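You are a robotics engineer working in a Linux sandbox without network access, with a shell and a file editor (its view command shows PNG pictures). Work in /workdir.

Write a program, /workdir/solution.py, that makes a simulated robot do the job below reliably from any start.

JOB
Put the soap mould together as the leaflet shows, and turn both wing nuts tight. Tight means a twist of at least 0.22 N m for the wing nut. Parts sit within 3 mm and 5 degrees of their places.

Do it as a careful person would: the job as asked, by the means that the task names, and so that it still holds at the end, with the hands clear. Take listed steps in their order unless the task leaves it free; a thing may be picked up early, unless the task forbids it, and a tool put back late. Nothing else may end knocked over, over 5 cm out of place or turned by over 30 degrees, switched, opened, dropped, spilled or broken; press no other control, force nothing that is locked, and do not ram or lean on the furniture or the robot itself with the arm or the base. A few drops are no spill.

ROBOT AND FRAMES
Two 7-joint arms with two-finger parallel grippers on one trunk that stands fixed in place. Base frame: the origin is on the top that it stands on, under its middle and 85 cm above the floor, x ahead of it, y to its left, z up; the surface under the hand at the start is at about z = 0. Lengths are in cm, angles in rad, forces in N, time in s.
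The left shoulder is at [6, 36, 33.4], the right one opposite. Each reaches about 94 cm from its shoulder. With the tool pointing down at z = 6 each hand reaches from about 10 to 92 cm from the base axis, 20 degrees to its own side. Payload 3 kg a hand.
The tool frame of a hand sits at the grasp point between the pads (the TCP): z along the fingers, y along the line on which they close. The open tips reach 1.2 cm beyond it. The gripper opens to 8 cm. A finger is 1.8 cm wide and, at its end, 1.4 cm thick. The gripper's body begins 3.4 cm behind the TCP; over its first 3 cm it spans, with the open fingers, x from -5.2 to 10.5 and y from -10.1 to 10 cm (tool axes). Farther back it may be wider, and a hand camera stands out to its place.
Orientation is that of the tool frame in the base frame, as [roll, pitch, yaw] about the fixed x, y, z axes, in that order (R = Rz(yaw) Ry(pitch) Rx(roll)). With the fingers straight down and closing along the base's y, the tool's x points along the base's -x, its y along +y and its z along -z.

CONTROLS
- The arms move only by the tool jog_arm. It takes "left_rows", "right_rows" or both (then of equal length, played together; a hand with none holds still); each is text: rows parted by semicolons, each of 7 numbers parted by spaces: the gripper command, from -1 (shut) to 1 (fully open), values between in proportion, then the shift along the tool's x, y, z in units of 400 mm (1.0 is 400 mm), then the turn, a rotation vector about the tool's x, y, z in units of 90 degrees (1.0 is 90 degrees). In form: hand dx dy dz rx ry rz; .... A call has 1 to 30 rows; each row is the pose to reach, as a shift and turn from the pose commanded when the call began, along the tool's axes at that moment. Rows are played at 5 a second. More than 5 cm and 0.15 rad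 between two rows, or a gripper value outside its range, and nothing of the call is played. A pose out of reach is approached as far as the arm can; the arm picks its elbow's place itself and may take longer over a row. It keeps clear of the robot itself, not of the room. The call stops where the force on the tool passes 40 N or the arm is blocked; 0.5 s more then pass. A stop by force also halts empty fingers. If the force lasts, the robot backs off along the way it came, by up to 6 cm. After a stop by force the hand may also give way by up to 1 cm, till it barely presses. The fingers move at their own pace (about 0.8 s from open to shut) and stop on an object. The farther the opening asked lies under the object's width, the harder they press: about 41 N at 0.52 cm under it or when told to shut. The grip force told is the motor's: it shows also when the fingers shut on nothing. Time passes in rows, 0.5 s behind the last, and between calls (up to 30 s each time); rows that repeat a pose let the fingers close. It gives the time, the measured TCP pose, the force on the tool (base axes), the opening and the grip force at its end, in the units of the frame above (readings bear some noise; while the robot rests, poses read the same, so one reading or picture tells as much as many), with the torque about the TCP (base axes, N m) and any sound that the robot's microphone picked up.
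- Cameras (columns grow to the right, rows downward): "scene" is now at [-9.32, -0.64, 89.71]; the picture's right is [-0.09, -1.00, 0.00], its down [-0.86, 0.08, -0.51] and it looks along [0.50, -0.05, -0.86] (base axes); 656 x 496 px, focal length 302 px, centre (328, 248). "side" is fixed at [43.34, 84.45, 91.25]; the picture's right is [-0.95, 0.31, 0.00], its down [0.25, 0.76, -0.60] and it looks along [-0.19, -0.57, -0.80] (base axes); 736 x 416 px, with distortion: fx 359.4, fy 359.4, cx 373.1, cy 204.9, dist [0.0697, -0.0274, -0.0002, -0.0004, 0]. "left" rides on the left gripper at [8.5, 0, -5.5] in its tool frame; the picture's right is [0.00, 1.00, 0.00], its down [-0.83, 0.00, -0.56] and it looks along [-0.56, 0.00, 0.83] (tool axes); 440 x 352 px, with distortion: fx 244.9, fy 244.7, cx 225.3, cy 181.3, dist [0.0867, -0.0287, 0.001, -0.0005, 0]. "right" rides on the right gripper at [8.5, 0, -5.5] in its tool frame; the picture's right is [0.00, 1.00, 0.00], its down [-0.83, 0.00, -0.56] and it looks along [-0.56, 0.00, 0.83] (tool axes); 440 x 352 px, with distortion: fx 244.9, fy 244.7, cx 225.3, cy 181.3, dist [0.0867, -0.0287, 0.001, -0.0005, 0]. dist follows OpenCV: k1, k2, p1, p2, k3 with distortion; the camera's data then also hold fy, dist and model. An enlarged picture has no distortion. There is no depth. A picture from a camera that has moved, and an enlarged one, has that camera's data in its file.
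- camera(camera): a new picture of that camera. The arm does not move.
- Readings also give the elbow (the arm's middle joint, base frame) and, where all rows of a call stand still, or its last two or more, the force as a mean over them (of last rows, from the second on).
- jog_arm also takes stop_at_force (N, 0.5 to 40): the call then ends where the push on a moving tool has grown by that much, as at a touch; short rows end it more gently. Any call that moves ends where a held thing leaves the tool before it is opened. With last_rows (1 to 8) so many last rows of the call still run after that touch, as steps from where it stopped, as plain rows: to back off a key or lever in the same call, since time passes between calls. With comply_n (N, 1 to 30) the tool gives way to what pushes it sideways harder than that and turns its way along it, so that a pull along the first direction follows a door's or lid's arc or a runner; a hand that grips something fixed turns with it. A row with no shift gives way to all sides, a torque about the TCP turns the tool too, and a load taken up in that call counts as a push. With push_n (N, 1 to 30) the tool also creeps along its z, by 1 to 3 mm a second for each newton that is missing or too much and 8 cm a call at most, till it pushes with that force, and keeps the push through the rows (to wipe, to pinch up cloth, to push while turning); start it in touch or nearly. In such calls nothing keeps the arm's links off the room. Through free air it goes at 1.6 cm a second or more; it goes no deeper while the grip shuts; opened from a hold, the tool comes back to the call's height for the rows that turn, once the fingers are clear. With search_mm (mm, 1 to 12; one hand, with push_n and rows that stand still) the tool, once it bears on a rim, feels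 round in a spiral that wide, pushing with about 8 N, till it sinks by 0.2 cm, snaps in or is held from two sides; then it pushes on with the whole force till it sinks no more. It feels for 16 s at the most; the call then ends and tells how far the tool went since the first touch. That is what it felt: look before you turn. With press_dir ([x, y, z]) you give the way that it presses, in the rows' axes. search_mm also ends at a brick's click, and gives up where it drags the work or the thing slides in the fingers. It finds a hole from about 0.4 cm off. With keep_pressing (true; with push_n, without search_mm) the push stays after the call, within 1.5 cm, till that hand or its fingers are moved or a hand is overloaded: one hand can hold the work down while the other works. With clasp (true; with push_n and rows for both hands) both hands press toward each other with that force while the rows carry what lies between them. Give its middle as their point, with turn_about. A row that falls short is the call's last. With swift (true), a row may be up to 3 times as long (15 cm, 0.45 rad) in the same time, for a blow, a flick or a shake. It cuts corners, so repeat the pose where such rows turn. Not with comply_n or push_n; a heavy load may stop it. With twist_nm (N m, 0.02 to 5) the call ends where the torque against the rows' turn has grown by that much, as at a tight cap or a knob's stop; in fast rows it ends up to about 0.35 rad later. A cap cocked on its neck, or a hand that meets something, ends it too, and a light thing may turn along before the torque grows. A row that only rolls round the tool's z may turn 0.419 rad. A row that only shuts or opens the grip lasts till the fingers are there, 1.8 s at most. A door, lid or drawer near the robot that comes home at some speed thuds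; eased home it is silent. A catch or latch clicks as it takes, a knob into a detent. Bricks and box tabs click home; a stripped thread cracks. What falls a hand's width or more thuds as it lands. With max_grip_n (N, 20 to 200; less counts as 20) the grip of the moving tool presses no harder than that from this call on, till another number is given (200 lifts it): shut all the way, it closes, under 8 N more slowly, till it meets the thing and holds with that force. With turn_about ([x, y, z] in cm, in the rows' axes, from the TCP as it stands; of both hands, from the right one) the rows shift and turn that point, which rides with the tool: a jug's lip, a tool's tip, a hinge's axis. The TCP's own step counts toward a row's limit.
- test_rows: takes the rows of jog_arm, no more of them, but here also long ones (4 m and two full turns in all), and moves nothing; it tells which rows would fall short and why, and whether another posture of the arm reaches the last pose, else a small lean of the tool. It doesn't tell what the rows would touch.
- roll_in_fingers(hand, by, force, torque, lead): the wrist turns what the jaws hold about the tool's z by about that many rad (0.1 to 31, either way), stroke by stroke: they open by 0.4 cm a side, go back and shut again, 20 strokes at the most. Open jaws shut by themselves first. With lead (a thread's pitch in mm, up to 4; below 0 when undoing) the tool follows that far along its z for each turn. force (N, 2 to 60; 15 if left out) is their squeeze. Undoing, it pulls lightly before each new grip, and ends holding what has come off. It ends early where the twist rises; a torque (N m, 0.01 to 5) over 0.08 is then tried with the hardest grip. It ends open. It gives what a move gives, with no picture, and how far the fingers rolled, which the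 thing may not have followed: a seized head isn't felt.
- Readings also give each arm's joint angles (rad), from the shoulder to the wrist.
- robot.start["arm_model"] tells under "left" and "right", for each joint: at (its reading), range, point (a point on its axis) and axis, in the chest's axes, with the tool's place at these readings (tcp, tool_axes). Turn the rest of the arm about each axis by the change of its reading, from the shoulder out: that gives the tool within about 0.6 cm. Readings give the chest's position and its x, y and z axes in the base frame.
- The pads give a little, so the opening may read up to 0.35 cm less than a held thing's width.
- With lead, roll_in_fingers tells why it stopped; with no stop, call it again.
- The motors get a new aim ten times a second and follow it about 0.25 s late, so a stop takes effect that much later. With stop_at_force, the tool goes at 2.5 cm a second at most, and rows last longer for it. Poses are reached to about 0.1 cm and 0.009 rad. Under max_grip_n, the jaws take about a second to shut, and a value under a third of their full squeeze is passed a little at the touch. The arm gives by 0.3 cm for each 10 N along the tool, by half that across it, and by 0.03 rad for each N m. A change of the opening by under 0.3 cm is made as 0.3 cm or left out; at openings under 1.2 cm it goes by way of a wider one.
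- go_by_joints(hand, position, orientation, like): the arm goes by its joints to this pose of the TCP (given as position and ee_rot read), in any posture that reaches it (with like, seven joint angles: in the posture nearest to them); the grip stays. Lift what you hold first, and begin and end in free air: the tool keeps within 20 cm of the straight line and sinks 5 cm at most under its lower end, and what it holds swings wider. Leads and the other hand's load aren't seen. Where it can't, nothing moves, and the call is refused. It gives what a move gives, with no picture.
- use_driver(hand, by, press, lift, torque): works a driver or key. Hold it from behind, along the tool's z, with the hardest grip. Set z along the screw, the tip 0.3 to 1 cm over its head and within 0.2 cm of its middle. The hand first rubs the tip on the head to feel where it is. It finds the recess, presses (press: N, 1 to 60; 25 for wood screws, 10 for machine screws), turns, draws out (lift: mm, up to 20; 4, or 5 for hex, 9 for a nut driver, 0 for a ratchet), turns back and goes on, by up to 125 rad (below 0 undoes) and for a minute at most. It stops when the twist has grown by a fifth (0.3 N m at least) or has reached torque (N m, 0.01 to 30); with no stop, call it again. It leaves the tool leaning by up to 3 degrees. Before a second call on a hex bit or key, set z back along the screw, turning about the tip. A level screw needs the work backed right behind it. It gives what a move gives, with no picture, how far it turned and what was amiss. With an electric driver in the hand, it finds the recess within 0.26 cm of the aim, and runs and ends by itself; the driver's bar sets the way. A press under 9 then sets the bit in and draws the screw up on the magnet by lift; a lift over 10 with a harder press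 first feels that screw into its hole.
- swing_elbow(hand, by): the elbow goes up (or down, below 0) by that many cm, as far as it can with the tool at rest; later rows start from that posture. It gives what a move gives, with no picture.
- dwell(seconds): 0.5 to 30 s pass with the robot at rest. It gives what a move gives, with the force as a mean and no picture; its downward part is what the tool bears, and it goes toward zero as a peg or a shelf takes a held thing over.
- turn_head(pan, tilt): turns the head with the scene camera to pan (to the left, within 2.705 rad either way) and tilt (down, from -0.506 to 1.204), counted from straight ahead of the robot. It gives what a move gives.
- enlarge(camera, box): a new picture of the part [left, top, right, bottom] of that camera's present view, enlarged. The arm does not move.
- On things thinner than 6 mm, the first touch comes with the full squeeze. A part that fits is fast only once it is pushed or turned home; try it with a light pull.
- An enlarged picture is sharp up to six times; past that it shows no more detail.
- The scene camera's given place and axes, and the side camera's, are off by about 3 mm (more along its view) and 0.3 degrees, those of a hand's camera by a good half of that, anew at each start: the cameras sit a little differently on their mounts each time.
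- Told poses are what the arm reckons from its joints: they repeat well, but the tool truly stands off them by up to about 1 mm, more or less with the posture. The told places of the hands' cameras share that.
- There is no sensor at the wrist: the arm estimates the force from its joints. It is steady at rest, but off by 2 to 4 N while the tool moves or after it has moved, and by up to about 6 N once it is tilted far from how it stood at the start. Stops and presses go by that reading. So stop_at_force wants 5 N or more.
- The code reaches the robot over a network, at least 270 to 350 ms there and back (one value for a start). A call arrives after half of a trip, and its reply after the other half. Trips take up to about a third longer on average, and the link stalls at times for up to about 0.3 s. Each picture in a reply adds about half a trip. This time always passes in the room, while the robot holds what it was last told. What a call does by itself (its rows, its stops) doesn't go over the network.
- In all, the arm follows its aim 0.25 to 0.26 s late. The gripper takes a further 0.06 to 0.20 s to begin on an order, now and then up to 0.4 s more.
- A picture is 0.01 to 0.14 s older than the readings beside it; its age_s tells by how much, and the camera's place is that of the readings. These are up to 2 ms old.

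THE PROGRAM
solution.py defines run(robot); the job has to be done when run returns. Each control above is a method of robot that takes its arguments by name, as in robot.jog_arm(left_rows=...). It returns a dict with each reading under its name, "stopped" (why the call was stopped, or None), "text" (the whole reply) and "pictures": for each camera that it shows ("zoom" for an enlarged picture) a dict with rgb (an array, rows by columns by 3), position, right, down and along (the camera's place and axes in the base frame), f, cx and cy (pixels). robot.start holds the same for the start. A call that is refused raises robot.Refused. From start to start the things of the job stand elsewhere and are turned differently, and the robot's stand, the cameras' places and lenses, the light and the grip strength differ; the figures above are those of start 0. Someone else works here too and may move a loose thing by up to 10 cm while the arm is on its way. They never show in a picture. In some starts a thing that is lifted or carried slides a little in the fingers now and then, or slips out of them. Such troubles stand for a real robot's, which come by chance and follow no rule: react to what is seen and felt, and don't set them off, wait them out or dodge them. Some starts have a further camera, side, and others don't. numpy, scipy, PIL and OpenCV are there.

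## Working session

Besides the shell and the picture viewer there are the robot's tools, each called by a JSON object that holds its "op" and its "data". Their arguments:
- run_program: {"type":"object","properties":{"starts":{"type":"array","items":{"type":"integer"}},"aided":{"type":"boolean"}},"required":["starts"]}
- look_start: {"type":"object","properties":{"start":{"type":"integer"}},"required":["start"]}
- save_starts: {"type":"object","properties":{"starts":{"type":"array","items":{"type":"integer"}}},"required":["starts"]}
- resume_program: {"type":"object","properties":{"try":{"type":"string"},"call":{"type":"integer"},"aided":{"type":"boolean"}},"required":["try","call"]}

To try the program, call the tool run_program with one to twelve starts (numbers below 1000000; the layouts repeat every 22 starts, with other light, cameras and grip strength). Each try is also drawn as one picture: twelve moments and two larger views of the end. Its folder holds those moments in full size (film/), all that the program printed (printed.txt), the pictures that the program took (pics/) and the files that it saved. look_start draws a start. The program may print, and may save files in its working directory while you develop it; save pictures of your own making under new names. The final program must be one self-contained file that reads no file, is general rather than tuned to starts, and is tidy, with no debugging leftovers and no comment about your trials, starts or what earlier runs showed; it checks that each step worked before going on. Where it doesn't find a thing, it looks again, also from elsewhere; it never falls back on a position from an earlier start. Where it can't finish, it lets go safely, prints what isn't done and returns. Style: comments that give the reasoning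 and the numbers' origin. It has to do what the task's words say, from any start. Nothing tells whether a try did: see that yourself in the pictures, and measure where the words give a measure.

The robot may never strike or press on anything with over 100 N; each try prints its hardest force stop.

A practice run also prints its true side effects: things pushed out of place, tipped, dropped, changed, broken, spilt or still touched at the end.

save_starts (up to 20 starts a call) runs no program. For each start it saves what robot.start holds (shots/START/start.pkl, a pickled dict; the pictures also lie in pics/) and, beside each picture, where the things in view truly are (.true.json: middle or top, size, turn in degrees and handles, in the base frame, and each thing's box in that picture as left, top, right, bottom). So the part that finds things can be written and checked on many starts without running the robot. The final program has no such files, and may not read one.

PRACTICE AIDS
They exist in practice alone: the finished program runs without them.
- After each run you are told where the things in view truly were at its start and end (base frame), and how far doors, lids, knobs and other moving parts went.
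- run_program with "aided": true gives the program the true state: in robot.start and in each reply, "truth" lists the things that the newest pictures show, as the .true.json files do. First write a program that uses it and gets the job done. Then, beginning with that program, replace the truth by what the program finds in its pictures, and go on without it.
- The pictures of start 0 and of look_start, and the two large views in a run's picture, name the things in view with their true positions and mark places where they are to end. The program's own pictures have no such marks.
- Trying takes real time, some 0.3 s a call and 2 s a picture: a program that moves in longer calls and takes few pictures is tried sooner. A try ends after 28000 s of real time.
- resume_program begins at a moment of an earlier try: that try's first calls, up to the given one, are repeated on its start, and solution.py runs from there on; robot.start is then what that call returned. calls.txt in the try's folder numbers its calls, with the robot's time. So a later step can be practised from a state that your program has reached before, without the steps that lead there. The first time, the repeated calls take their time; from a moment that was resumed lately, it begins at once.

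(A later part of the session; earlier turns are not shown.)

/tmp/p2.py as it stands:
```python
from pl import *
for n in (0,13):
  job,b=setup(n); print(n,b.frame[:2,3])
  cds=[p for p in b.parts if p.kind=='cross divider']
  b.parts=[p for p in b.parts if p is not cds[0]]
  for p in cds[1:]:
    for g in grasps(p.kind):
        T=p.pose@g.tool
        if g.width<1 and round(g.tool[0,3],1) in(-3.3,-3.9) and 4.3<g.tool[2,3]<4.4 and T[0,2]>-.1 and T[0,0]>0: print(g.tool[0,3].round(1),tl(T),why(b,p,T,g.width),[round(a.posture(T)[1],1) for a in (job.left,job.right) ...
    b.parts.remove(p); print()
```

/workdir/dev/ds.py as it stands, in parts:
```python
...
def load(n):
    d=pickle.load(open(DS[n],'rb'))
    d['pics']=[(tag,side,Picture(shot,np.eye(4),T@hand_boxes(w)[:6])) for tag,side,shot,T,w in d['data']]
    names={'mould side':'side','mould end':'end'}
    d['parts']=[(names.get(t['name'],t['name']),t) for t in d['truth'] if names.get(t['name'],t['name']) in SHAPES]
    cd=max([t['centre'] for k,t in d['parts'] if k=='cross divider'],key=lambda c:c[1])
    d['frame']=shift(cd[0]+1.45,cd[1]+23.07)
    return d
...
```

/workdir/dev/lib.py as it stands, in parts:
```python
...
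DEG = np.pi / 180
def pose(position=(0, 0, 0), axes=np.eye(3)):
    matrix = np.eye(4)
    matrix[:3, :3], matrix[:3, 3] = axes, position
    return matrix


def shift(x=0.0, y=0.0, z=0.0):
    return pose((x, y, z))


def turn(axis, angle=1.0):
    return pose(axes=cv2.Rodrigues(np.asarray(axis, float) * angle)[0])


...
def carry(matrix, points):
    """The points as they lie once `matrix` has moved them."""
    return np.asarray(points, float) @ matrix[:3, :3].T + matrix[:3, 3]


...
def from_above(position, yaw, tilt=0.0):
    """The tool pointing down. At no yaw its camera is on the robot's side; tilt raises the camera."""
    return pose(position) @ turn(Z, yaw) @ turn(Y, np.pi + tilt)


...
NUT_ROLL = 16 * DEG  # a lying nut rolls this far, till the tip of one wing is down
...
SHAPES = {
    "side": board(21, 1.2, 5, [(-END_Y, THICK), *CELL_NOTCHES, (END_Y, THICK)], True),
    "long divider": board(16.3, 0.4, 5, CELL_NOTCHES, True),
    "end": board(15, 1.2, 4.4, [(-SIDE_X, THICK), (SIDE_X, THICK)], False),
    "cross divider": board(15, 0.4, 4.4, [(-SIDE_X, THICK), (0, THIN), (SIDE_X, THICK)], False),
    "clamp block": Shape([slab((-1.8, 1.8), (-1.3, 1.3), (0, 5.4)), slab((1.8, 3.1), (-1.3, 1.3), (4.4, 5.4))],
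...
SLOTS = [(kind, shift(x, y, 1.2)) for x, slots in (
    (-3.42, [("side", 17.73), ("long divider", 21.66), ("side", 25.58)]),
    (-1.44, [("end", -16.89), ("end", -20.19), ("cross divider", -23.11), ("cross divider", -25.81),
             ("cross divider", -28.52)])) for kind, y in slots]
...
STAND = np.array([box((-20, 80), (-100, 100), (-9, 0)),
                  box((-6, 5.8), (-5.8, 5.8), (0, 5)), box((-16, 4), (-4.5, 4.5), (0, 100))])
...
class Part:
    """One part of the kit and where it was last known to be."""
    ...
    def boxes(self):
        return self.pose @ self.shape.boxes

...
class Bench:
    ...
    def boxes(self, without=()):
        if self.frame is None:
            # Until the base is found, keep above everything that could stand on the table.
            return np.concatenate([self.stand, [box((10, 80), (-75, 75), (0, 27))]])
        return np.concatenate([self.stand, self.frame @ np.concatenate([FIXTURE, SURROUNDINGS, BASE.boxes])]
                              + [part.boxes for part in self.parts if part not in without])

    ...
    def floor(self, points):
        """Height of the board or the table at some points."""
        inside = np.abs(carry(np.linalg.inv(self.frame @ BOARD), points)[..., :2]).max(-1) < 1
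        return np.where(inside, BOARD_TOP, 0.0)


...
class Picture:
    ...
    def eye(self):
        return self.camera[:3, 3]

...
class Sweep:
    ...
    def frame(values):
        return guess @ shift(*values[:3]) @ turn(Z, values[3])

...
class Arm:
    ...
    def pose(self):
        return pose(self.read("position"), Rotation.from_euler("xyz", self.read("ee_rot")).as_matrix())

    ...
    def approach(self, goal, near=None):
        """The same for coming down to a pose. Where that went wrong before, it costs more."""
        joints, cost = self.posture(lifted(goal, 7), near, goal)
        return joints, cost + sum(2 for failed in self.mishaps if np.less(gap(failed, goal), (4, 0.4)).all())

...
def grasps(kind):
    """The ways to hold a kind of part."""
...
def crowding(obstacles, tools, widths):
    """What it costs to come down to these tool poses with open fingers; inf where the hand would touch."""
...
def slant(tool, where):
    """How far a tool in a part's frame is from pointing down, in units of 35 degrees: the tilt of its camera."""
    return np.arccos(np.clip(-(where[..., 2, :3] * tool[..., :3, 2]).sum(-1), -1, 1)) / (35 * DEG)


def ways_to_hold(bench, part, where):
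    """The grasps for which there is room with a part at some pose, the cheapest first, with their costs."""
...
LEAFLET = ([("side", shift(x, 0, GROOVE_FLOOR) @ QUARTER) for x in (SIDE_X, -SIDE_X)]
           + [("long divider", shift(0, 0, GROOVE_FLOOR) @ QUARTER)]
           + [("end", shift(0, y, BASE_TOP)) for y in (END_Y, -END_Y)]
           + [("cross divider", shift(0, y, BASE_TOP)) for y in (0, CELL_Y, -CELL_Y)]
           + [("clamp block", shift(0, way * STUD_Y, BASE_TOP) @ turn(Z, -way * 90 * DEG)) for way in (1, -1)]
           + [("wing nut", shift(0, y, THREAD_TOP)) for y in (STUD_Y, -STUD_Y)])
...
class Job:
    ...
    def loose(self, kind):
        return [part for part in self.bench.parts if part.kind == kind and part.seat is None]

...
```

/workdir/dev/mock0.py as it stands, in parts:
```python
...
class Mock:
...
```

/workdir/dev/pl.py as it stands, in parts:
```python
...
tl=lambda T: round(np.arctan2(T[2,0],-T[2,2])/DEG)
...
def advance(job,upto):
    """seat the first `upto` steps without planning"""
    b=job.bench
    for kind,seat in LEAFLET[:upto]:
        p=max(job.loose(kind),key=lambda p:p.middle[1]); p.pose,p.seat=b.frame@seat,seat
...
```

```bash
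cd /workdir && cat dev/src/40_chain* && cat dev/pl.py dev/p1.py dev/p2.py dev/par && cat dev/trace.py dev/hooks.py
```

```text
# ----------------------------------------------------------------------------
# The arm's joints
# ----------------------------------------------------------------------------

class Chain:
    """Kinematics of one arm, from the model that the robot gives."""

    def __init__(self, start, side):
        model = start["arm_model"][side]
        chest = pose(start["chest position"], np.array(start["chest axes"]).T)
        self.at = np.array(model["at"])
        self.low, self.high = np.array(model["range"]).T
        self.points = carry(chest, model["point"])
        self.axes = unit(np.array(model["axis"]) @ chest[:3, :3].T)
        self.tool = chest @ pose(model["tcp"], np.array(model["tool_axes"]).T)
        self.shoulder = self.points[0]
        # The joints that roll (1, 3, 5, 7) count the other way round on one arm.
        self.sense = np.sign(self.axes[0, 2])

    def forward(self, joints):
        """Tool poses, joint points and joint axes for rows of joint angles."""
        joints = np.atleast_2d(joints)
        axes, origin = np.tile(np.eye(3), (len(joints), 1, 1)), np.zeros((len(joints), 3))
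        points, lines = [], []
        for point, axis, angle in zip(self.points, self.axes, (joints - self.at).T):
            points.append(axes @ point + origin)
            lines.append(axes @ axis)
            cross = np.cross(np.eye(3), axis)
            axes = axes @ (np.eye(3) + np.sin(angle)[:, None, None] * cross
                           + (1 - np.cos(angle))[:, None, None] * (cross @ cross))
            origin = points[-1] - axes @ point
        tools = np.tile(np.eye(4), (len(joints), 1, 1))
        tools[:, :3, :3] = axes @ self.tool[:3, :3]
        tools[:, :3, 3] = axes @ self.tool[:3, 3] + origin
        return tools, np.stack(points, 1), np.stack(lines, 1)

    def solve(self, target, joints, rounds=25, hold_third=False):
        """Damped least squares from each row of `joints`; tells which arrived."""
        joints = np.array(np.atleast_2d(joints), float)
        arm = 30.0  # cm that weigh as much as one rad
        for _ in range(rounds):
            tools, points, lines = self.forward(joints)
            twist = Rotation.from_matrix(target[:3, :3] @ tools[:, :3, :3].transpose(0, 2, 1))
            miss = np.c_[(target[:3, 3] - tools[:, :3, 3]) / arm, twist.as_rotvec()]
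            arrived = np.abs(miss).max(1) < 2e-3
            if arrived.all():
                break
            slopes = np.concatenate([np.cross(lines, tools[:, None, :3, 3] - points) / arm, lines], 2)
            if hold_third:
                slopes[:, 2] = 0
            normal = slopes.transpose(0, 2, 1) @ slopes + 1e-3 * np.eye(6)
            change = (slopes @ np.linalg.solve(normal, miss[..., None]))[..., 0]
            change /= np.maximum(1, np.abs(change).max(1, keepdims=True) / 0.5)
            joints = joints + change
            joints[:, :6] = np.clip(joints[:, :6], self.low[:6], self.high[:6])
        joints[:, 6] = (joints[:, 6] - self.mid[6] + np.pi) % (2 * np.pi) + self.mid[6] - np.pi
        return joints, arrived

    def limbs(self, joints, spare=0.0):
        """Boxes round the shoulder, the upper arm, the forearm and the bow in which that holds the wrist."""
        _, points, lines = self.forward(joints)
        shoulder, elbow, wrist = points[:, 1], points[:, 3], points[:, 5]
        along, inward = unit(wrist - elbow), self.sense * lines[:, 5]
        boxes = np.tile(np.eye(4), (len(points), 4, 1, 1))
        # Each runs between two points and has half a width along a joint's axis, and half a thickness.
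        for limb, (first, last, hinge, width, thickness) in enumerate([
                (shoulder - 8 * Z, shoulder + 8 * Z, lines[:, 1], 12, 7),
                (shoulder, elbow + 7 * unit(elbow - shoulder), lines[:, 1], 12, 7),
                (elbow - 7 * along, wrist + 5.5 * along, inward, 6, 6),
                (wrist - 22 * along + 8 * inward, wrist + 4.5 * along + 8 * inward, inward, 4.5, 4.5)]):
            third = unit(np.cross(last - first, hinge))
            boxes[:, limb, :3] = np.stack([(last - first) / 2, (width + spare) * unit(np.cross(third, last - first)),
                                           (thickness + spare) * third, (first + last) / 2], 2)
        return boxes

    @property
    def mid(self):
        return (self.low + self.high) / 2

    def room(self, joints):
        """How far the tightest joint is from its stop."""
        return np.minimum(joints - self.low, self.high - joints).min(-1)

    def strain(self, joints):
        """Low for a plain posture: elbow up, no joint near its stop, and neither
        shoulder nor wrist so straight that two of their axes line up."""
        joints = np.atleast_2d(joints)
        near = np.maximum(0, 0.5 - np.minimum(joints - self.low, self.high - joints))
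        return (8 * (near ** 2).sum(1) + 0.5 * joints[:, 2] ** 2 + 0.05 * joints[:, 4] ** 2
                + 2 * np.maximum(0, 0.25 - np.abs(joints[:, 1]))
                + 2 * np.maximum(0, 0.35 - np.abs(joints[:, 5])))

    def postures(self, target):
        """Joint angles that reach a tool pose, the plainest first."""
        wrist = carry(target, (0, 0, -20)) - self.shoulder
        bearing = np.arctan2(wrist[1], wrist[0]) * self.sense
        seeds = [(bearing - 0.7 * third, 0.4, third, 2.1, fifth, 0.9, self.mid[6])
                 for third in (0, -0.4, 0.4, -0.9, 0.9) for fifth in (0, -1.5, 1.5)]
        seeds = np.array(seeds)
        # Spin the last joint first so that the search begins near the right roll.
        tools = self.forward(seeds)[0]
        spin = np.arctan2(tools[:, :3, 1] @ target[:3, 0] - tools[:, :3, 0] @ target[:3, 1],
                          tools[:, :3, 0] @ target[:3, 0] + tools[:, :3, 1] @ target[:3, 1])
        seeds[:, 6] += spin * np.sign(self.axes[6] @ self.tool[:3, 2])
        joints, arrived = self.solve(target, seeds, hold_third=True)
        joints = joints[arrived & (self.room(joints) > 0.12)]
        joints = joints[np.sort(np.unique(joints.round(1), axis=0, return_index=True)[1])]
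        return joints[np.argsort(self.strain(joints))]
from ds import *
import mock0,os
def setup(n):
    f=f'/workdir/dev/cache_{n}.pkl'
    if not os.path.exists(f):
        d=cal(n); job=Job(mock0.Mock(n)); b=job.bench; b.frame=d['frame']; b.parts=bench_of(d).parts
        groups={}
        for t,s,p in d['pics']:
            if t[0]=='part': groups.setdefault((t[1],tuple(t[2])),[]).append(p)
        for (kind,m),ps in groups.items():
            w,q=recognise(kind,ps,np.array(m),b); w[2,3]+=(b.floor(carry(w,SHAPES[kind].corners))-carry(w,SHAPES[kind].corners)[:,2]).max(); b.parts.append(Part(kind,w))
        for k,t in d['parts']:
            if k=='clamp block' and not any(np.linalg.norm(p.middle-t['centre'])<1.5 for p in b.parts): b.parts.append(Part(k,guess_of(k,t)))
        pickle.dump((b.frame,[(p.kind,p.pose) for p in b.parts]),open(f,'wb'))
    job=Job(mock0.Mock(n)); job.bench.frame,ps=pickle.load(open(f,'rb')); job.bench.parts=[Part(*p) for p in ps]
    for p in job.bench.parts:
        if p.kind=='wing nut' and abs(p.pose[2,2])<.2 and abs(p.pose[2,0])<.05:
            p.pose=p.pose@turn(Z,NUT_ROLL*int(os.environ.get('R',1))); c=carry(p.pose,p.shape.corners); p.pose[2,3]+=(job.bench.floor(c)-c[:,2]).max()
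    return job,job.bench
tl=lambda T: round(np.arctan2(T[2,0],-T[2,2])/DEG)
def why(b,part,T,w):
    ob=b.boxes((part,)); out=[]
    c=np.min([[clearance(ob[:,None],h[None]) for h in lifted(T,z)@hand_boxes(opening_for(w))] for z in(0,1.5,3,5)],0)
    for nm,cc,o in(('f',c[:6],0),('b',c[6:],6)):
        i,j=np.unravel_index(cc.argmin(),cc.shape); out.append(f"{nm}{i+o}:{cc.min():.2f}@{(ob[j][:3,3]-b.frame[:3,3]).round().astype(int).tolist()}")
    return ' '.join(out)
def show(p):
    if p is None: return 'NONE'
    t=p.part.pose@p.grasp.tool; u=p.target@p.grasp.tool
    return f"{p.arm.side[0]} c{p.cost:.1f} s{p.grasp.tool[0,3]:.1f} w{p.grasp.width} tilt {tl(t)}->{tl(u)} up{p.target[2,2]:.2f} at {p.target[:2,3].round()}"
def advance(job,upto):
    """seat the first `upto` steps without planning"""
    b=job.bench
    for kind,seat in LEAFLET[:upto]:
        p=max(job.loose(kind),key=lambda p:p.middle[1]); p.pose,p.seat=b.frame@seat,seat
def diag(job,part,targets,n=30):
    b=job.bench; ways=ways_to_hold(b,part,part.pose); print(' ways',len(ways)); out=[]
    for c,g in sorted(ways,key=lambda w:w[0])[:n]:
        T=part.pose@g.tool
        rs=[(len(a.chain.postures(T)),round(float(a.posture(lifted(T,6),None,T)[1]),1)) for a in (job.left,job.right)]
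        s=f"  c{c:.1f} at{g.tool[:3,3]} w{g.width} tilt{tl(T)} yaw{yaw_of(T)/DEG:.0f} LR{rs}"
        for e,t in targets[:4]:
            U=t@g.tool; cr=crowding(b.boxes((part,)),[U],[g.width])[0]
            s+=' | '+(why(b,part,U,g.width) if cr==np.inf else f"{U[:2,3].round()} "+str([(len(a.chain.postures(U)),round(float(a.posture(lifted(U,8),None,U)[1]),1)) for a in (job.left,job.right)]))
        print(s)
from pl import *
def step(job,kind,seat):
    b=job.bench; parts=job.loose(kind)
    p=cheapest(plan_fit(job.arms,q,seat) for q in parts)
    if p: return 'fit',p
    if SHAPES[kind].size>10:
        for q in parts:
            h=plan_handover(job.arms,q,seat)
            if h: print('     give',show(h[0])); return 'hand',h[1]
    else:
        for stops in(1,2):
            p=cheapest(plan_detour(job.arms,q,seat,stops) for q in parts)
            if p: return f'via{stops}',p
    return 'NONE',None
if __name__=='__main__':
  for n in map(int,sys.argv[1:]):
    job,b=setup(n)
    print('==',n)
    for kind,seat in LEAFLET:
      for _ in range(4):
        if not job.loose(kind): break
        t0=time.time(); how,p=step(job,kind,seat)
        if how!='fit' or p.cost>6 or kind=='wing nut': print('  ',kind,how,show(p),round(time.time()-t0,1),flush=True)
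        if p is None: break
        p.part.pose=p.target if how[:3]!='via' else settled(p.part,p.target)
        if how[:3]!='via': p.part.seat=seat; break
from pl import *
def stuck(job,p,n=4):
    b=job.bench; print(' ',p.kind,p.middle,(p.middle-b.frame[:3,3])[:2],'X',p.pose[:3,0],'Z',p.pose[:3,2]); ways=ways_to_hold(b,p,p.pose)
    ok=[(c,g,[round(float(a.approach(p.pose@g.tool)[1]),1) for a in(job.left,job.right)]) for c,g in ways]
    print('   ways',len(ways),'reach',[(g.width,tl(p.pose@g.tool),round(c,1),r) for c,g,r in ok if min(r)<99][:12],'unreach',sorted({(g.width,tl(p.pose@g.tool)) for c,g,r in ok if min(r)>99}))
    for w in {g.width for g in grasps(p.kind)}:
        gs=[g for g in grasps(p.kind) if g.width==w and slant(g.tool,p.pose)<1.5]
        if not gs: continue
        H=np.array([p.pose@g.tool@hand_boxes(opening_for(w)) for g in gs]); ob=b.boxes((p,))
        f=clearance(H[:,:6],ob)-.04; bd=clearance(H[:,6:],ob)-.3
        for k in np.argsort(-np.minimum(f,bd))[:2]: print('    ',w,tl(p.pose@gs[k].tool),gs[k].tool[:3,3],why(b,p,p.pose@gs[k].tool,w))
if __name__=='__main__':
  for n,k in((1,10),(5,10),(9,10),(12,10),(15,10),(16,10),(3,9),(7,9),(6,9),(18,4)):
    job,b=setup(n); advance(job,k); print('==',n)
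    for p in job.loose(LEAFLET[k][0]):
        stuck(job,p)
#!/bin/bash
# par script.py "args1" "args2": two processes side by side
cat /workdir/dev/src/*.py > /workdir/dev/lib.py
export PYTHONPATH=/workdir/dev:$PYTHONPATH OMP_NUM_THREADS=1 OPENBLAS_NUM_THREADS=1
python $1 $2 > /tmp/o1 2>&1 & python $1 $3 > /tmp/o2 2>&1; wait; cat /tmp/o1 /tmp/o2


# ---------------- dev only ----------------
import pickle as _pk, time as _tm, traceback as _tb, base64 as _b64
np.set_printoptions(suppress=True, precision=2, linewidth=200)
_LOG = []; _TAPE = []; _STATES = {}; _N = [0]; _D = [0]; _TRUTH = [None]; _T = [0]; _JOB = [None]
RESUMES = []
def log(*a):
    _LOG.append(f"{_N[0]:4d} {_T[0]:6.1f} " + "  " * _D[0] + " ".join(str(x) for x in a))
class _Rec:
    def __init__(s, r): s._r = r; s.start = r.start; s.Refused = r.Refused
    def __getattr__(s, name):
        def call(**k):
            try: rep = getattr(s._r, name)(**k)
            except s.Refused as e:
                log('REFUSED', name, e); _TAPE.append((name, k, str(e))); raise
            _N[0] += 1; _T[0] = rep.get('t', _T[0])
            if rep.get('truth'): _TRUTH[0] = rep['truth']
            c = dict(rep)
            if c.get('pictures'): c['pictures'] = {n: dict(p, rgb=cv2.imencode('.png', np.ascontiguousarray(p['rgb']))[1]) for n, p in c['pictures'].items()}
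            _TAPE.append((name, k, c))
            if name not in ('enlarge', 'camera', 'test_rows'):
                side = k.get('hand') or ('left' if 'left_rows' in k else 'right')
                o = {a: (np.round(b, 2).tolist() if not isinstance(b, str) else b) for a, b in k.items() if a not in ('left_rows', 'right_rows', 'hand', 'position', 'orientation', 'like')}
                extra = [l for l in rep['text'].split('\n') if any(w in l.lower() for w in ('sound', 'microphone', 'felt', 'sank', 'search'))]
                log('.', name[:3], side[0], np.array(rep[side + '_position']), 'F', np.array(rep[side + '_wrist_force']), 'M', np.array(rep[side + '_torque']), 'w', rep[side + '_gripper_width'], o or '', (rep['stopped'] or '')[:90].replace('the force on the tool changed by as much as was asked','TOUCH'), extra or '')
            return rep
        return call
def _p(T):
    J = _JOB[0]
    if J is not None and J.bench.frame is not None: T = inv(J.bench.frame) @ T
    return f"{T[:3,3]} r{Rotation.from_matrix(T[:3,:3]).as_euler('xyz',degrees=True).round(1)}"
def _wrap(name, before=None, after=None, owner=None):
    f = getattr(owner, name) if owner else globals()[name]
    def g(*a, **k):
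        if before: log(name, before(*a, **k))
        _D[0] += bool(before); t0 = _tm.process_time()
        try: r = f(*a, **k)
        finally: _D[0] -= bool(before)
        if after: log(name, '->', after(r, *a, **k), f'{_tm.process_time()-t0:.1f}s')
        return r
    setattr(owner, name, g) if owner else globals().__setitem__(name, g)
def _tl(T): return round(np.arctan2(T[2, 0], -T[2, 2]) / DEG)
def _plan(p, *a, **k):
    if p is None: return 'NONE'
    return f"{p.arm.side} {p.part.kind} c{p.cost:.1f} at{p.grasp.tool[:3,3]} w{p.grasp.width:.2f} tilt {_tl(p.part.pose@p.grasp.tool)}->{_tl(p.target@p.grasp.tool)} from {_p(p.part.pose)} to {_p(p.target)}"
def _state(job):
    return _pk.dumps(dict(frame=job.bench.frame, parts=[{k: v for k, v in p.__dict__.items() if k != 'shape'} for p in job.bench.parts],
        arms={a.side: dict(mount=a.mount, wood=a.wood, aim=a.aim, opening=a.opening, trail=a.trail[-6:]) for a in job.arms}))
def _restore(job, s):
    s = _pk.loads(s); job.bench.frame = s['frame']; job.bench.parts = []
    for d in s['parts']:
        p = Part(d['kind'], d['pose']); p.__dict__.update(d); job.bench.parts.append(p)
    for a in job.arms: a.__dict__.update(s['arms'][a.side])
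def _mark(job, *a):
    if not any(arm.held for arm in job.arms): _STATES[_N[0]] = _state(job)
    return 'STATE ' + ' '.join(x if isinstance(x, str) else getattr(x, 'kind', None) or str(x[:3, 3]) for x in a)
_FITS = []; _PICS = {}; _KEEP = []; _SEATS = {}
def _conv(x):
    if isinstance(x, Picture):
        if id(x) not in _PICS: _KEEP.append(x); _PICS[id(x)] = cv2.imencode('.png', x.rgb.round().astype(np.uint8))[1]
        return dict(PIC=id(x), v={k: (v if k != 'fingers' else [f for _, f in v]) for k, v in x.__dict__.items() if k != 'rgb'})
    if isinstance(x, Shape):
        return dict(SHAPE=([n for n in SHAPES if SHAPES[n] is x] + [n for n, v in globals().items() if v is x] + [_SEATS.get(id(x))])[0])
    if isinstance(x, Bench): return dict(BENCH=(x.frame, x.stand, [{k: v for k, v in p.__dict__.items() if k != 'shape'} for p in x.parts]))
    if isinstance(x, (list, tuple)): return [_conv(y) for y in x]
    return x
def _record(name):
    f = globals()[name]
    def g(*a, **k):
        c = _conv(a) if not _Q[0] else None
        r = f(*a, **k)
        if c is not None: _FITS.append((_N[0], name, c, {n: _conv(v) for n, v in k.items()}, _conv(r), _TRUTH[0]))
        return r
    globals()[name] = g
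_assembly = assembly
def assembly(seats):
    s = _assembly(seats); _SEATS[id(s)] = seats; return s
#HOOKS
_run = run
def run(robot):
    _TAPE.append(('start', {}, robot.start))
    init = Job.__init__; RESUME = min(RESUMES, key=lambda r: abs(r[2] - robot.start.get('t', 0))) if RESUMES and robot.start.get('t', 1) > 0.5 else None
    if RESUME:
        robot.start['pictures'] = {c: robot.camera(camera=c)['pictures'][c] for c in ('left', 'right')}
        RESUME = (RESUME[0] + 2,) + RESUME[1:]
    def _init(job, r):
        init(job, r); _JOB[0] = job
        if RESUME:
            _N[0] = RESUME[0]; _restore(job, _b64.b64decode(RESUME[1])); job.survey = lambda: None
    Job.__init__ = _init
    try: _run(_Rec(robot))
    except Exception: log(_tb.format_exc()); print(_tb.format_exc()[-600:])
    finally:
        open('log.txt', 'w').write('\n'.join(_LOG) + '\n')
        _pk.dump(dict(tape=_TAPE, states=_STATES, fits=_FITS, pics=_PICS, resume=RESUME), open('tape.pkl', 'wb'))
        print('calls', _N[0], 't', _T[0], 'cpu', round(_tm.process_time()))
_Q = [0]
def _quiet(name):
    f = globals()[name]
    def g(*a, **k):
        _Q[0] += 1
        try: return f(*a, **k)
        finally: _Q[0] -= 1
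    globals()[name] = g
_quiet('recognise'); _quiet('verify'); _quiet('sightings')
for _n in ('recognise', 'sightings', 'verify', 'fit_pose'): _record(_n)
_wrap('recognise', lambda kind, pics, point, b: f"{kind} {point}", lambda r, *a: f"{r[1]:.2f} {_p(r[0])}")
_wrap('sightings', lambda kind, *a, **k: kind, lambda r, *a, **k: [(w[:3, 3].round(1).tolist(), round(float(s), 2)) for w, s in r[:5]])
_wrap('take', _plan)
for _n in ('put_in', 'set_down'): _wrap(_n, lambda arm, t: _p(t))
_wrap('hand_over', lambda a, b: _plan(a) + ' => ' + _plan(b))
_wrap('check_seat', lambda *a: '', lambda r, arm, part, t: 'ok')
_wrap('tighten', lambda arms, nut: _mark(_JOB[0], nut))
_wrap('spin', None, lambda r, arm, angle, *a, **k: f"{angle/DEG:.0f}: roll {arm.roll/DEG:.0f} {str(r)[:70]}" if k or r else '#')
_wrap('calibrate', lambda arm, *a: arm.side, lambda r, arm, *a: f"{arm.bench.frame[:3,3]} {yaw_of(arm.bench.frame)/DEG:.2f} {step_of(arm.mount)*[1,1,1,57,57,57]}")
_wrap('put_back', lambda arm: '')
_wrap('lower', None, lambda r, *a, **k: f"{r:.2f}")
_wrap('look_at_hold', None, lambda r, arm, *a, **k: f"{step_of(arm.grasp.tool @ arm.hold)*[1,1,1,57,57,57]}")
_wrap('fit_pose', None, lambda r, shape, guess, *a, **k: f"{([n for n in SHAPES if SHAPES[n] is shape]+['MOULD'])[0]} {r[1]:.2f} {_p(r[0])} moved {step_of(inv(guess)@r[0])*[1,1,1,57,57,57]}" if not _Q[0] else '#')
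_wrap('fit_next', _mark, None, Job)
_wrap('recover', lambda j, s: f"SETBACK {s}", None, Job)
_log0 = log
def log(*a):
    if not any((isinstance(x, str) and x == '#') for x in a): _log0(*a)
_wrap('route', None, lambda r, *a, **k: '#' if r else 'NONE', Arm)
_insp = Job.inspect
def _inspect(job):
    global verify
    v = verify; out = []
    def w(kind, g, *a, **k):
        r = v(kind, g, *a, **k); out.append(f"{kind[:5]} {r[1]:.2f}/{gap(r[0], g)[0]:.2f}"); return r
    verify = w
    try: _insp(job)
    finally: verify = v; log('INSPECT', ' '.join(out))
Job.inspect = _inspect
```

```bash
cd /workdir && cat dev/ds.py | head -60; python - <<'E'
import json,glob,numpy as np,scipy
print(np.__version__,scipy.__version__)
f=sorted(glob.glob('shots/3/pics/*.true.json'));print(f)
d=json.load(open(f[0]));print(type(d)); print([t for t in (d if isinstance(d,list) else d['things']) if 'nut' in t['name']])
E
```

```text
import sys,pickle,glob,re,time
sys.path.insert(0,'/workdir/dev')
from lib import *
from u import vs,hs
np.set_printoptions(suppress=True,precision=2,linewidth=170)
DS={int(re.search(r'start(\d+)',f).group(1)):f for f in sorted(glob.glob('/workdir/runs/01[89]_start*/data.pkl'))}
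DS=dict(sorted(DS.items()))
def load(n):
    d=pickle.load(open(DS[n],'rb'))
    d['pics']=[(tag,side,Picture(shot,np.eye(4),T@hand_boxes(w)[:6])) for tag,side,shot,T,w in d['data']]
    names={'mould side':'side','mould end':'end'}
    d['parts']=[(names.get(t['name'],t['name']),t) for t in d['truth'] if names.get(t['name'],t['name']) in SHAPES]
    cd=max([t['centre'] for k,t in d['parts'] if k=='cross divider'],key=lambda c:c[1])
    d['frame']=shift(cd[0]+1.45,cd[1]+23.07)
    return d
def bgr(p): return np.clip(p.rgb[:,:,::-1],0,255).astype(np.uint8).copy()
def grid(ims,n,out='/tmp/a.png'): cv2.imwrite(out,vs([hs(ims[k:k+n]) for k in range(0,len(ims),n)]))
def draw(p,items,hiders=(),k=2,crop=None):
    im=cv2.resize(bgr(p),None,fx=k,fy=k,interpolation=cv2.INTER_CUBIC)
    for shape,where in items:
        h=[x for x in hiders if x[1] is not where]
        pts,ac=p.edges_of(shape,where,h); s=edge_support(shape,where,p,h)
        for (u,v),g in zip((p.project(carry(where,pts))+.5)*k-.5,s):
            cv2.circle(im,(int(round(u*16)),int(round(v*16))),14,(0,255,0) if g>.2 else (0,0,255),-1,cv2.LINE_AA,4)
    return im
def guess_of(kind,t):
    return pose(t['centre'])@turn(Z,t['yaw']*DEG)@pose(-SHAPES[kind].middle)
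DSLOTS=[('side',-3.45,17.8),('long divider',-3.45,21.7),('side',-3.45,25.6),('end',-1.45,-16.9),('end',-1.45,-20.2),('cross divider',-1.45,-23.1),('cross divider',-1.45,-25.8),('cross divider',-1.45,-28.5)]
def cal(n):
    d=load(n); g=find_base(d['pics'][0][2])[0]; d['F']={}
    for side in('right','left'):
        ps=[p for t,s,p in d['pics'] if s==side and t in('over','base')]
        f,m=fit_base(g,ps,[]); d['F'][side]=f; d['mount']=m
        for t,s,p in d['pics']:
            if s==side: p.camera=p.told@m; p.wood=wood_hue(ps[0],f)
    d['frame']=d['F']['left']
    return d
def ds_mosaic(d):
    """stitch the dataset's tiles over the upscaled overview"""
    shots=[x[2] for x in d['data'] if x[0] in('over','tile') and x[1]=='left']
    o=shots[0]; H,W=o['rgb'].shape[:2]; can=np.zeros((2*H,2*W,3),np.uint8)
    for t in shots:
        k=2*o['f']/t['f']; M=np.array([[k,0,2*o['cx']-.5-k*(t['cx']-.5)],[0,k,2*o['cy']-.5-k*(t['cy']-.5)]])
        cv2.warpAffine(np.ascontiguousarray(t['rgb']),M,(2*W,2*H),can,cv2.INTER_LINEAR,cv2.BORDER_TRANSPARENT)
    p0=d['pics'][0][2]
    p=Picture(dict(o,rgb=can,f=2*o['f'],cx=2*o['cx'],cy=2*o['cy']),np.eye(4),[f for _,f in p0.fingers],p0.wood); p.camera=p0.camera
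    return p
def bench_of(d):
    b=Bench(); b.frame=F=d['frame']
    b.parts=[Part(k,F@shift(x,y,1.2)) for k,x,y in DSLOTS if any(kk==k and np.linalg.norm(np.array(t['centre'][:2])-F[:2,3]-(x,y))<1 for kk,t in d['parts'])]
    return b
def sub(f,a,b):
    f=glob.glob(f'/workdir/dev/src/{f}*')[0]; s=open(f).read(); assert s.count(a)==1,(f,s.count(a),a); open(f,'w').write(s.replace(a,b))
2.3.5 1.16.1
['shots/3/pics/000_left.true.json', 'shots/3/pics/000_right.true.json', 'shots/3/pics/000_scene.true.json', 'shots/3/pics/000_side.true.json']
<class 'dict'>
[{'name': 'wing nut', 'centre': [22.6, -25.7, 1.7], 'size': [4.2, 1.6, 2.1], 'yaw': -27.0, 'tilt': 90, 'foot_top_z': [0.9, 2.5]}, {'name': 'wing nut', 'centre': [21.5, -14.7, 1.7], 'size': [4.2, 1.6, 2.1], 'yaw': 22.0, 'tilt': 90, 'foot_top_z': [0.9, 2.5]}]
```

```bash
cd /workdir && python - <<'E'
import json,glob,numpy as np
for n in range(22):
    T={}
    for f in sorted(glob.glob(f'shots/{n}/pics/*.true.json')):
        for t in json.load(open(f))['things']: T[(t['name'],tuple(t['centre']))]=t
    cd=max([t['centre'] for t in T.values() if t['name']=='cross divider'],key=lambda c:c[1]); F=np.array([cd[0]+1.45,cd[1]+23.07,0])
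    s=f"{n:2d} F{F[:2].round(1)} "
    for t in T.values():
        if t['name'] in('wing nut','clamp block'):
            r=np.array(t['centre'])-F; s+=f" {t['name'][0]}({r[0]:.0f},{r[1]:.0f},{r[2]:.1f})y{t['yaw']:.0f}t{t.get('tilt',0)}"
    print(s)
E
```

```text
 0 F[31.8  3.2]  c(-14,10,3.6)y-90t0 c(-14,2,3.6)y-90t0 w(-16,-9,1.7)y129t90 w(-15,-17,1.7)y-103t90
 1 F[36.8 -1.8]  c(-14,10,3.6)y-90t0 c(-13,-7,3.6)y-35t0 w(6,-16,1.7)y-23t90 w(-12,-15,1.7)y2t90
 2 F[36.8  8.2]  c(-14,10,3.6)y-90t0 c(-13,-29,3.6)y39t0 w(-12,-12,1.7)y-162t90 w(-16,-22,1.7)y-50t90
 3 F[36.8  3.2]  c(-21,-13,2.5)y177t90 c(-12,-8,3.6)y-75t0 w(-14,-29,1.7)y-27t90 w(-15,-18,1.7)y22t90
 4 F[31.8  3.2]  c(-14,10,3.6)y-90t0 c(-13,-28,3.6)y-92t0 w(-16,-18,1.7)y177t90 w(-14,-10,1.7)y-102t90
 5 F[36.8 -1.8]  c(-14,10,3.6)y-90t0 c(-14,2,3.6)y-90t0 w(-18,-24,0.8)y171t89 w(-13,-8,1.7)y-8t90
 6 F[36.8  8.2]  c(-14,10,3.6)y-90t0 c(-21,-22,1.3)y53t90 w(-18,-19,0.8)y20t89 w(-12,-8,1.7)y-166t90
 7 F[36.8 -1.8]  c(-14,10,3.6)y-90t0 c(-20,-23,1.3)y100t90 w(-14,-6,2.0)y-90t0 w(-13,-15,1.7)y-136t90
 8 F[36.8  3.2]  c(-16,-20,3.6)y175t0 c(-14,2,3.6)y-90t0 w(-14,-6,2.0)y-90t0 w(-15,-28,1.7)y78t90
 9 F[36.8 -1.8]  c(-14,10,3.6)y-90t0 c(-14,2,3.6)y-90t0 w(-17,-12,1.0)y84t80 w(-15,-28,1.7)y-59t90
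10 F[36.8 -1.8]  c(-14,10,3.6)y-90t0 c(-17,-23,3.6)y43t0 w(-14,-6,2.0)y-90t0 w(-16,-13,1.7)y28t90
11 F[36.8  3.2]  c(-14,10,3.6)y-90t0 c(-14,2,3.6)y-90t0 w(-13,-14,1.7)y-111t90 w(-15,-20,1.7)y77t90
12 F[31.8 -1.8]  c(-14,10,3.6)y-90t0 c(-14,2,3.6)y-90t0 w(-11,-11,1.7)y-71t90 w(-17,-12,1.7)y158t90
13 F[36.8 -6.8]  c(-14,10,3.6)y-90t0 c(-14,2,3.6)y-90t0 w(-15,-13,1.7)y-158t90 w(-12,-27,1.7)y96t90
14 F[36.8 -1.8]  c(-14,10,3.6)y-90t0 c(-14,2,3.6)y-90t0 w(-18,-17,0.8)y-68t125 w(-13,-21,1.7)y-124t90
15 F[31.8  3.2]  c(-14,10,3.6)y-90t0 c(-11,-12,3.6)y82t0 w(-13,-27,1.7)y43t90 w(-17,-22,0.8)y52t87
16 F[31.8  3.2]  c(-14,10,3.6)y-90t0 c(-14,2,3.6)y-90t0 w(-17,-11,1.0)y82t79 w(-13,-30,1.7)y-15t90
17 F[36.8 -1.8]  c(-14,10,3.6)y-90t0 c(-14,2,3.6)y-90t0 w(-18,-6,0.8)y5t88 w(-18,-20,1.0)y-93t152
18 F[36.8  3.2]  c(-14,10,3.6)y-90t0 c(-12,-22,3.6)y-101t0 w(-14,-6,2.0)y-90t0 w(-14,-13,2.0)y-90t0
19 F[36.8 -1.8]  c(-14,10,3.6)y-90t0 c(-14,2,3.6)y-90t0 w(-17,-25,1.7)y-69t90 w(-16,-16,1.7)y158t90
20 F[31.8  8.2]  c(-14,10,3.6)y-90t0 c(-14,2,3.6)y-90t0 w(-18,-25,1.0)y-156t106 w(-14,-13,2.0)y-90t0
21 F[31.8 -1.8]  c(-14,10,3.6)y-90t0 c(-16,-22,3.6)y142t0 w(-15,-7,1.7)y-27t90 w(-13,-16,1.7)y-168t90
```

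```bash
cd /workdir && cat >> dev/pl.py <<'E'
import json
def scene(n,sign=1,R=1):
    """bench from the truth of shots/n; lying nuts' axis sign is a guess"""
    T={}
    for f in sorted(glob.glob(f'/workdir/shots/{n}/pics/*.true.json')):
        for t in json.load(open(f))['things']: T[(t['name'],tuple(t['centre']))]=t
    cd=max([t['centre'] for t in T.values() if t['name']=='cross divider'],key=lambda c:c[1])
    job=Job(mock0.Mock(n)); b=job.bench; b.frame=shift(cd[0]+1.45,cd[1]+23.07)
    b.parts=[Part(k,b.frame@s) for k,s in SLOTS]
    for t in T.values():
        k=t['name']
        if k in('wing nut','clamp block'):
            tilt=t.get('tilt',0); w=pose(t['centre'])@turn(Z,t['yaw']*DEG)@turn(X,sign*tilt*DEG)
            if k=='wing nut' and abs(tilt-90)<4: w=w@turn(Z,R*NUT_ROLL)
            w=w@pose(-SHAPES[k].middle); c=carry(w,SHAPES[k].corners); w[2,3]+=(b.floor(c)-c[:,2]).max()
            b.parts.append(Part(k,w))
    return job,b
E
cat > dev/m1.py <<'E'
from pl import *
job,b=scene(int(sys.argv[1])); advance(job,10); nut=job.loose('wing nut')[0]; b.parts=[p for p in b.parts if p.kind!='wing nut']+[nut]
G=grasps('wing nut'); print(len(G))
t0=time.time(); a=job.right.approach(from_above((25,-15,2),0)); print('approach',time.time()-t0)
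t0=time.time(); w=ways_to_hold(b,nut,nut.pose); print('ways',len(w),time.time()-t0)
for kind,seat in LEAFLET[10:]:
  print('stud',(b.frame@seat)[:3,3])
  for arm in(job.left,job.right):
    out=[]
    for tilt in range(-70,91,10):
        best=(np.inf,0)
        for yaw in range(0,360,30):
            T=from_above((b.frame@seat)[:3,3]+(0,0,1.8),yaw*DEG,tilt*DEG)@shift(z=-.9)
            c=crowding(b.boxes((nut,)),[T],[4.05])[0]
            if c<np.inf: best=min(best,(c+arm.approach(T)[1],yaw))
        out.append(f"{tilt}:{best[0]:.1f}@{best[1]}")
    print('  ',arm.side,' '.join(out))
E
dev/par dev/m1.py 0 2
```

```text
1620
approach 0.014771223068237305
ways 12 0.0964655876159668
stud [31.75 14.62  8.7 ]
   left -70:inf@0 -60:inf@0 -50:inf@0 -40:2.1@300 -30:inf@0 -20:inf@0 -10:1.1@150 0:inf@0 10:1.0@0 20:1.1@240 30:0.5@270 40:0.4@270 50:0.3@270 60:0.5@270 70:inf@0 80:inf@0 90:inf@0
   right -70:inf@0 -60:inf@0 -50:1.3@270 -40:0.8@90 -30:0.3@90 -20:0.2@30 -10:0.0@0 0:0.0@60 10:0.0@30 20:0.0@120 30:0.1@180 40:0.1@180 50:0.1@180 60:0.5@180 70:inf@0 80:inf@0 90:inf@0
stud [31.75 -8.28  8.7 ]
   left -70:1.1@150 -60:0.0@120 -50:0.0@120 -40:0.0@120 -30:0.0@120 -20:0.0@120 -10:0.1@120 0:0.3@150 10:0.1@300 20:0.0@300 30:0.0@300 40:0.0@300 50:0.0@300 60:0.0@300 70:0.0@330 80:0.8@330 90:inf@0
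   right -70:1.2@150 -60:0.7@120 -50:0.6@120 -40:0.5@150 -30:0.4@210 -20:0.4@210 -10:0.6@210 0:1.0@150 10:0.6@60 20:0.4@90 30:0.4@120 40:0.2@60 50:0.1@90 60:0.2@330 70:0.1@330 80:0.8@330 90:inf@0
1620
approach 0.013604402542114258
ways 4 0.11474156379699707
stud [36.75 19.62  8.7 ]
   left -70:inf@0 -60:inf@0 -50:2.2@270 -40:2.2@300 -30:2.2@270 -20:1.9@0 -10:1.0@150 0:1.3@240 10:0.9@0 20:1.1@240 30:0.5@270 40:0.4@270 50:0.4@270 60:0.6@270 70:inf@0 80:inf@0 90:inf@0
   right -70:inf@0 -60:inf@0 -50:inf@0 -40:0.7@90 -30:0.2@90 -20:0.0@0 -10:0.0@60 0:0.0@240 10:0.0@240 20:0.0@120 30:0.0@120 40:0.0@120 50:0.1@180 60:0.5@180 70:inf@0 80:inf@0 90:inf@0
stud [36.75 -3.28  8.7 ]
   left -70:1.1@150 -60:0.1@120 -50:0.0@120 -40:0.0@150 -30:0.0@150 -20:0.0@150 -10:0.2@150 0:0.3@150 10:0.2@300 20:0.0@300 30:0.0@300 40:0.0@300 50:0.0@300 60:0.0@300 70:0.0@330 80:0.2@210 90:0.6@210
   right -70:1.1@150 -60:0.3@120 -50:0.5@120 -40:0.3@150 -30:0.1@210 -20:0.3@210 -10:0.4@120 0:0.4@120 10:0.4@300 20:0.3@60 30:0.0@60 40:0.0@60 50:0.0@90 60:0.0@330 70:0.1@330 80:0.8@330 90:2.4@210
```

```bash
cd /workdir && cat > dev/m2.py <<'E'
from pl import *
job,b=scene(int(sys.argv[1])); advance(job,10); nut=job.loose('wing nut')[0]; b.parts=[p for p in b.parts if p.kind!='wing nut']+[nut]
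G=grasps('wing nut'); print('frame',b.frame[:2,3])
w=pose((20,0,0))@turn(X,90*DEG)@turn(Z,NUT_ROLL)@pose(-nut.shape.middle); w[2,3]-=carry(w,nut.shape.corners)[:,2].min()
gs=[g for g in G if g.width>4]; c=crowding(STAND[:1],[w@g.tool for g in gs],[g.width for g in gs])
print(sorted({(g.width,tl(w@g.tool),round(slant(g.tool,np.eye(4))*35),tl(g.tool),round(float(x),1)) for g,x in zip(gs,c) if x<99}))
for tilt in(-20,-30,40,50):
  g=min([(x+g.cost,k) for k,(g,x) in enumerate(zip(gs,c)) if abs(tl(w@g.tool)-tilt)<3 and slant(g.tool,np.eye(4))*35<80]+[(np.inf,0)]); 
  if g[0]==np.inf: print(tilt,'none'); continue
  g=gs[g[1]]; print('tilt',tilt,'   y:',list(range(-27,25,6)))
  for x in(-23,-20,-13,-10,-4):
    row=[]
    for y in range(-27,25,6):
        s=carry(b.frame,(x,y,0)); s[2]=b.floor(s)
        T=[pose(s)@turn(Z,k*30*DEG)@shift(-20)@w@g.tool for k in range(12)]
        cr=crowding(b.boxes((nut,)),T,[g.width]*12)
        r=[(c_+a.approach(t)[1]-c[gs.index(g) if False else [k for k,q in enumerate(gs) if q is g][0]],a.side[0]) for t,c_ in zip(T,cr) if c_<99 for a in(job.left,job.right)]
        m=min(r+[(np.inf,'-')]); row.append(f"{m[0]:4.1f}{m[1]}{sum(q[0]<3 for q in r):<2d}")
    print(f'{x:4d}',' '.join(row))
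E
dev/par dev/m2.py 0 2
```

```text
frame [31.75  3.17]
[(4.05, -30, 60, 60, 2.5), (4.05, -30, 120, -120, 2.5), (4.05, -20, 70, 70, 1.2), (4.05, -20, 110, -110, 1.2), (4.05, -10, 80, 80, 1.1), (4.05, -10, 80, 80, 1.3), (4.05, -10, 100, -100, 1.1), (4.05, -10, 100, -100, 1.3), (4.05, 0, 90, -90, 1.0), (4.05, 0, 90, -90, 1.1), (4.05, 0, 90, -90, 1.2), (4.05, 0, 90, 90, 1.0), (4.05, 0, 90, 90, 1.1), (4.05, 0, 90, 90, 1.2), (4.05, 10, 80, -80, 1.1), (4.05, 10, 80, -80, 1.3), (4.05, 10, 100, 100, 1.1), (4.05, 10, 100, 100, 1.3), (4.05, 20, 70, -70, 1.2), (4.05, 20, 110, 110, 1.2), (4.05, 30, 60, -60, 1.3), (4.05, 30, 120, 120, 1.3), (4.05, 40, 50, -50, 1.7), (4.05, 40, 130, 130, 1.7)]
tilt -20    y: [-27, -21, -15, -9, -3, 3, 9, 15, 21]
 -23  inf-0   1.6l1   inf-0   1.7r1   inf-0   1.8l1   inf-0   1.7r1   inf-0 
 -20  inf-0   1.1l1   1.0l1   2.4r1   inf-0   inf-0   inf-0   inf-0   inf-0 
 -13  0.5l3   0.4l6   0.5l3   1.5l1   inf-0   inf-0   0.7r1   inf-0   0.4r1 
 -10  0.5l3   0.1l6   0.3l2   inf-0   inf-0   inf-0   inf-0   1.0r1   1.7r1 
  -4  0.3l3   0.5l4   inf-0   inf-0   inf-0   inf-0   inf-0   inf-0   inf-0 
tilt -30    y: [-27, -21, -15, -9, -3, 3, 9, 15, 21]
 -23  inf-0   inf-0   inf-0   inf-0   inf-0   inf-0   inf-0   inf-0   inf-0 
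 -20  inf-0   inf-0   inf-0   inf-0   inf-0   inf-0   inf-0   inf-0   inf-0 
 -13  0.9l1   1.1l2   0.4l1   inf-0   inf-0   inf-0   inf-0   inf-0   0.0r1 
 -10  0.6l1   0.9l1   0.1l2   inf-0   inf-0   inf-0   inf-0   inf-0   0.6r1 
  -4  0.6l1   inf-0   inf-0   inf-0   inf-0   inf-0   inf-0   inf-0   inf-0 
tilt 40    y: [-27, -21, -15, -9, -3, 3, 9, 15, 21]
 -23  inf-0   inf-0   inf-0   1.2l1   inf-0   1.1r1   inf-0   inf-0   inf-0 
 -20  inf-0   inf-0   inf-0   inf-0   inf-0   inf-0   inf-0   inf-0   inf-0 
 -13  0.2l1   0.7l3   inf-0   inf-0   inf-0   inf-0   inf-0   inf-0   inf-0 
 -10  0.6l1   inf-0   0.7l1   inf-0   inf-0   inf-0   inf-0   inf-0   inf-0 
  -4  1.2l1   inf-0   inf-0   inf-0   inf-0   inf-0   inf-0   inf-0   inf-0 
50 none
frame [36.75  8.17]
[(4.05, -30, 60, 60, 2.5), (4.05, -30, 120, -120, 2.5), (4.05, -20, 70, 70, 1.2), (4.05, -20, 110, -110, 1.2), (4.05, -10, 80, 80, 1.1), (4.05, -10, 80, 80, 1.3), (4.05, -10, 100, -100, 1.1), (4.05, -10, 100, -100, 1.3), (4.05, 0, 90, -90, 1.0), (4.05, 0, 90, -90, 1.1), (4.05, 0, 90, -90, 1.2), (4.05, 0, 90, 90, 1.0), (4.05, 0, 90, 90, 1.1), (4.05, 0, 90, 90, 1.2), (4.05, 10, 80, -80, 1.1), (4.05, 10, 80, -80, 1.3), (4.05, 10, 100, 100, 1.1), (4.05, 10, 100, 100, 1.3), (4.05, 20, 70, -70, 1.2), (4.05, 20, 110, 110, 1.2), (4.05, 30, 60, -60, 1.3), (4.05, 30, 120, 120, 1.3), (4.05, 40, 50, -50, 1.7), (4.05, 40, 130, 130, 1.7)]
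tilt -20    y: [-27, -21, -15, -9, -3, 3, 9, 15, 21]
 -23  0.6l5   0.7l4   0.8l4   1.6l1   0.9r4   0.7r5   0.6r5   0.6r3   inf-0 
 -20  0.4l3   0.7l3   0.7l2   1.5l2   inf-0   inf-0   inf-0   inf-0   inf-0 
 -13  0.4l5   0.1l12  0.3l4   1.2l2   inf-0   2.4r1   0.8r1   1.1r1   0.3r1 
 -10  0.3l5   0.2l9   0.5l4   inf-0   inf-0   3.8l0   inf-0   1.0r2   0.1r4 
  -4  0.5l4   0.7l6   inf-0   inf-0   inf-0   inf-0   inf-0   inf-0   inf-0 
tilt -30    y: [-27, -21, -15, -9, -3, 3, 9, 15, 21]
 -23  0.7l1   inf-0   1.2l1   inf-0   inf-0   inf-0   0.8r1   0.6r1   inf-0 
 -20  0.1l1   inf-0   inf-0   inf-0   inf-0   inf-0   inf-0   inf-0   inf-0 
 -13  0.7l3  -0.8l5   0.1l3   0.8l1   inf-0   2.2l1   inf-0   inf-0   0.0r1 
 -10  0.6l1   0.8l3   0.2l3   inf-0   inf-0   inf-0   inf-0   inf-0   0.4r1 
  -4  0.7l1   inf-0   inf-0   inf-0   inf-0   inf-0   inf-0   inf-0   inf-0 
tilt 40    y: [-27, -21, -15, -9, -3, 3, 9, 15, 21]
 -23  1.1l2   inf-0   0.9l1   0.9l2   0.9r1   0.8r1   1.0r2   0.9r2   inf-0 
 -20  inf-0   inf-0   inf-0   inf-0   inf-0   inf-0   inf-0   inf-0   inf-0 
 -13  0.1l7   0.5l5   0.1l4   0.5l2   1.1l1   0.3r1   1.4r1   inf-0   inf-0 
 -10 -0.2l6  -0.2l3   0.4l5   inf-0   inf-0  -0.3r1  -0.2r1   inf-0   inf-0 
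  -4  1.5r2   inf-0   inf-0   inf-0   inf-0   inf-0   inf-0   inf-0   inf-0 
50 none
```

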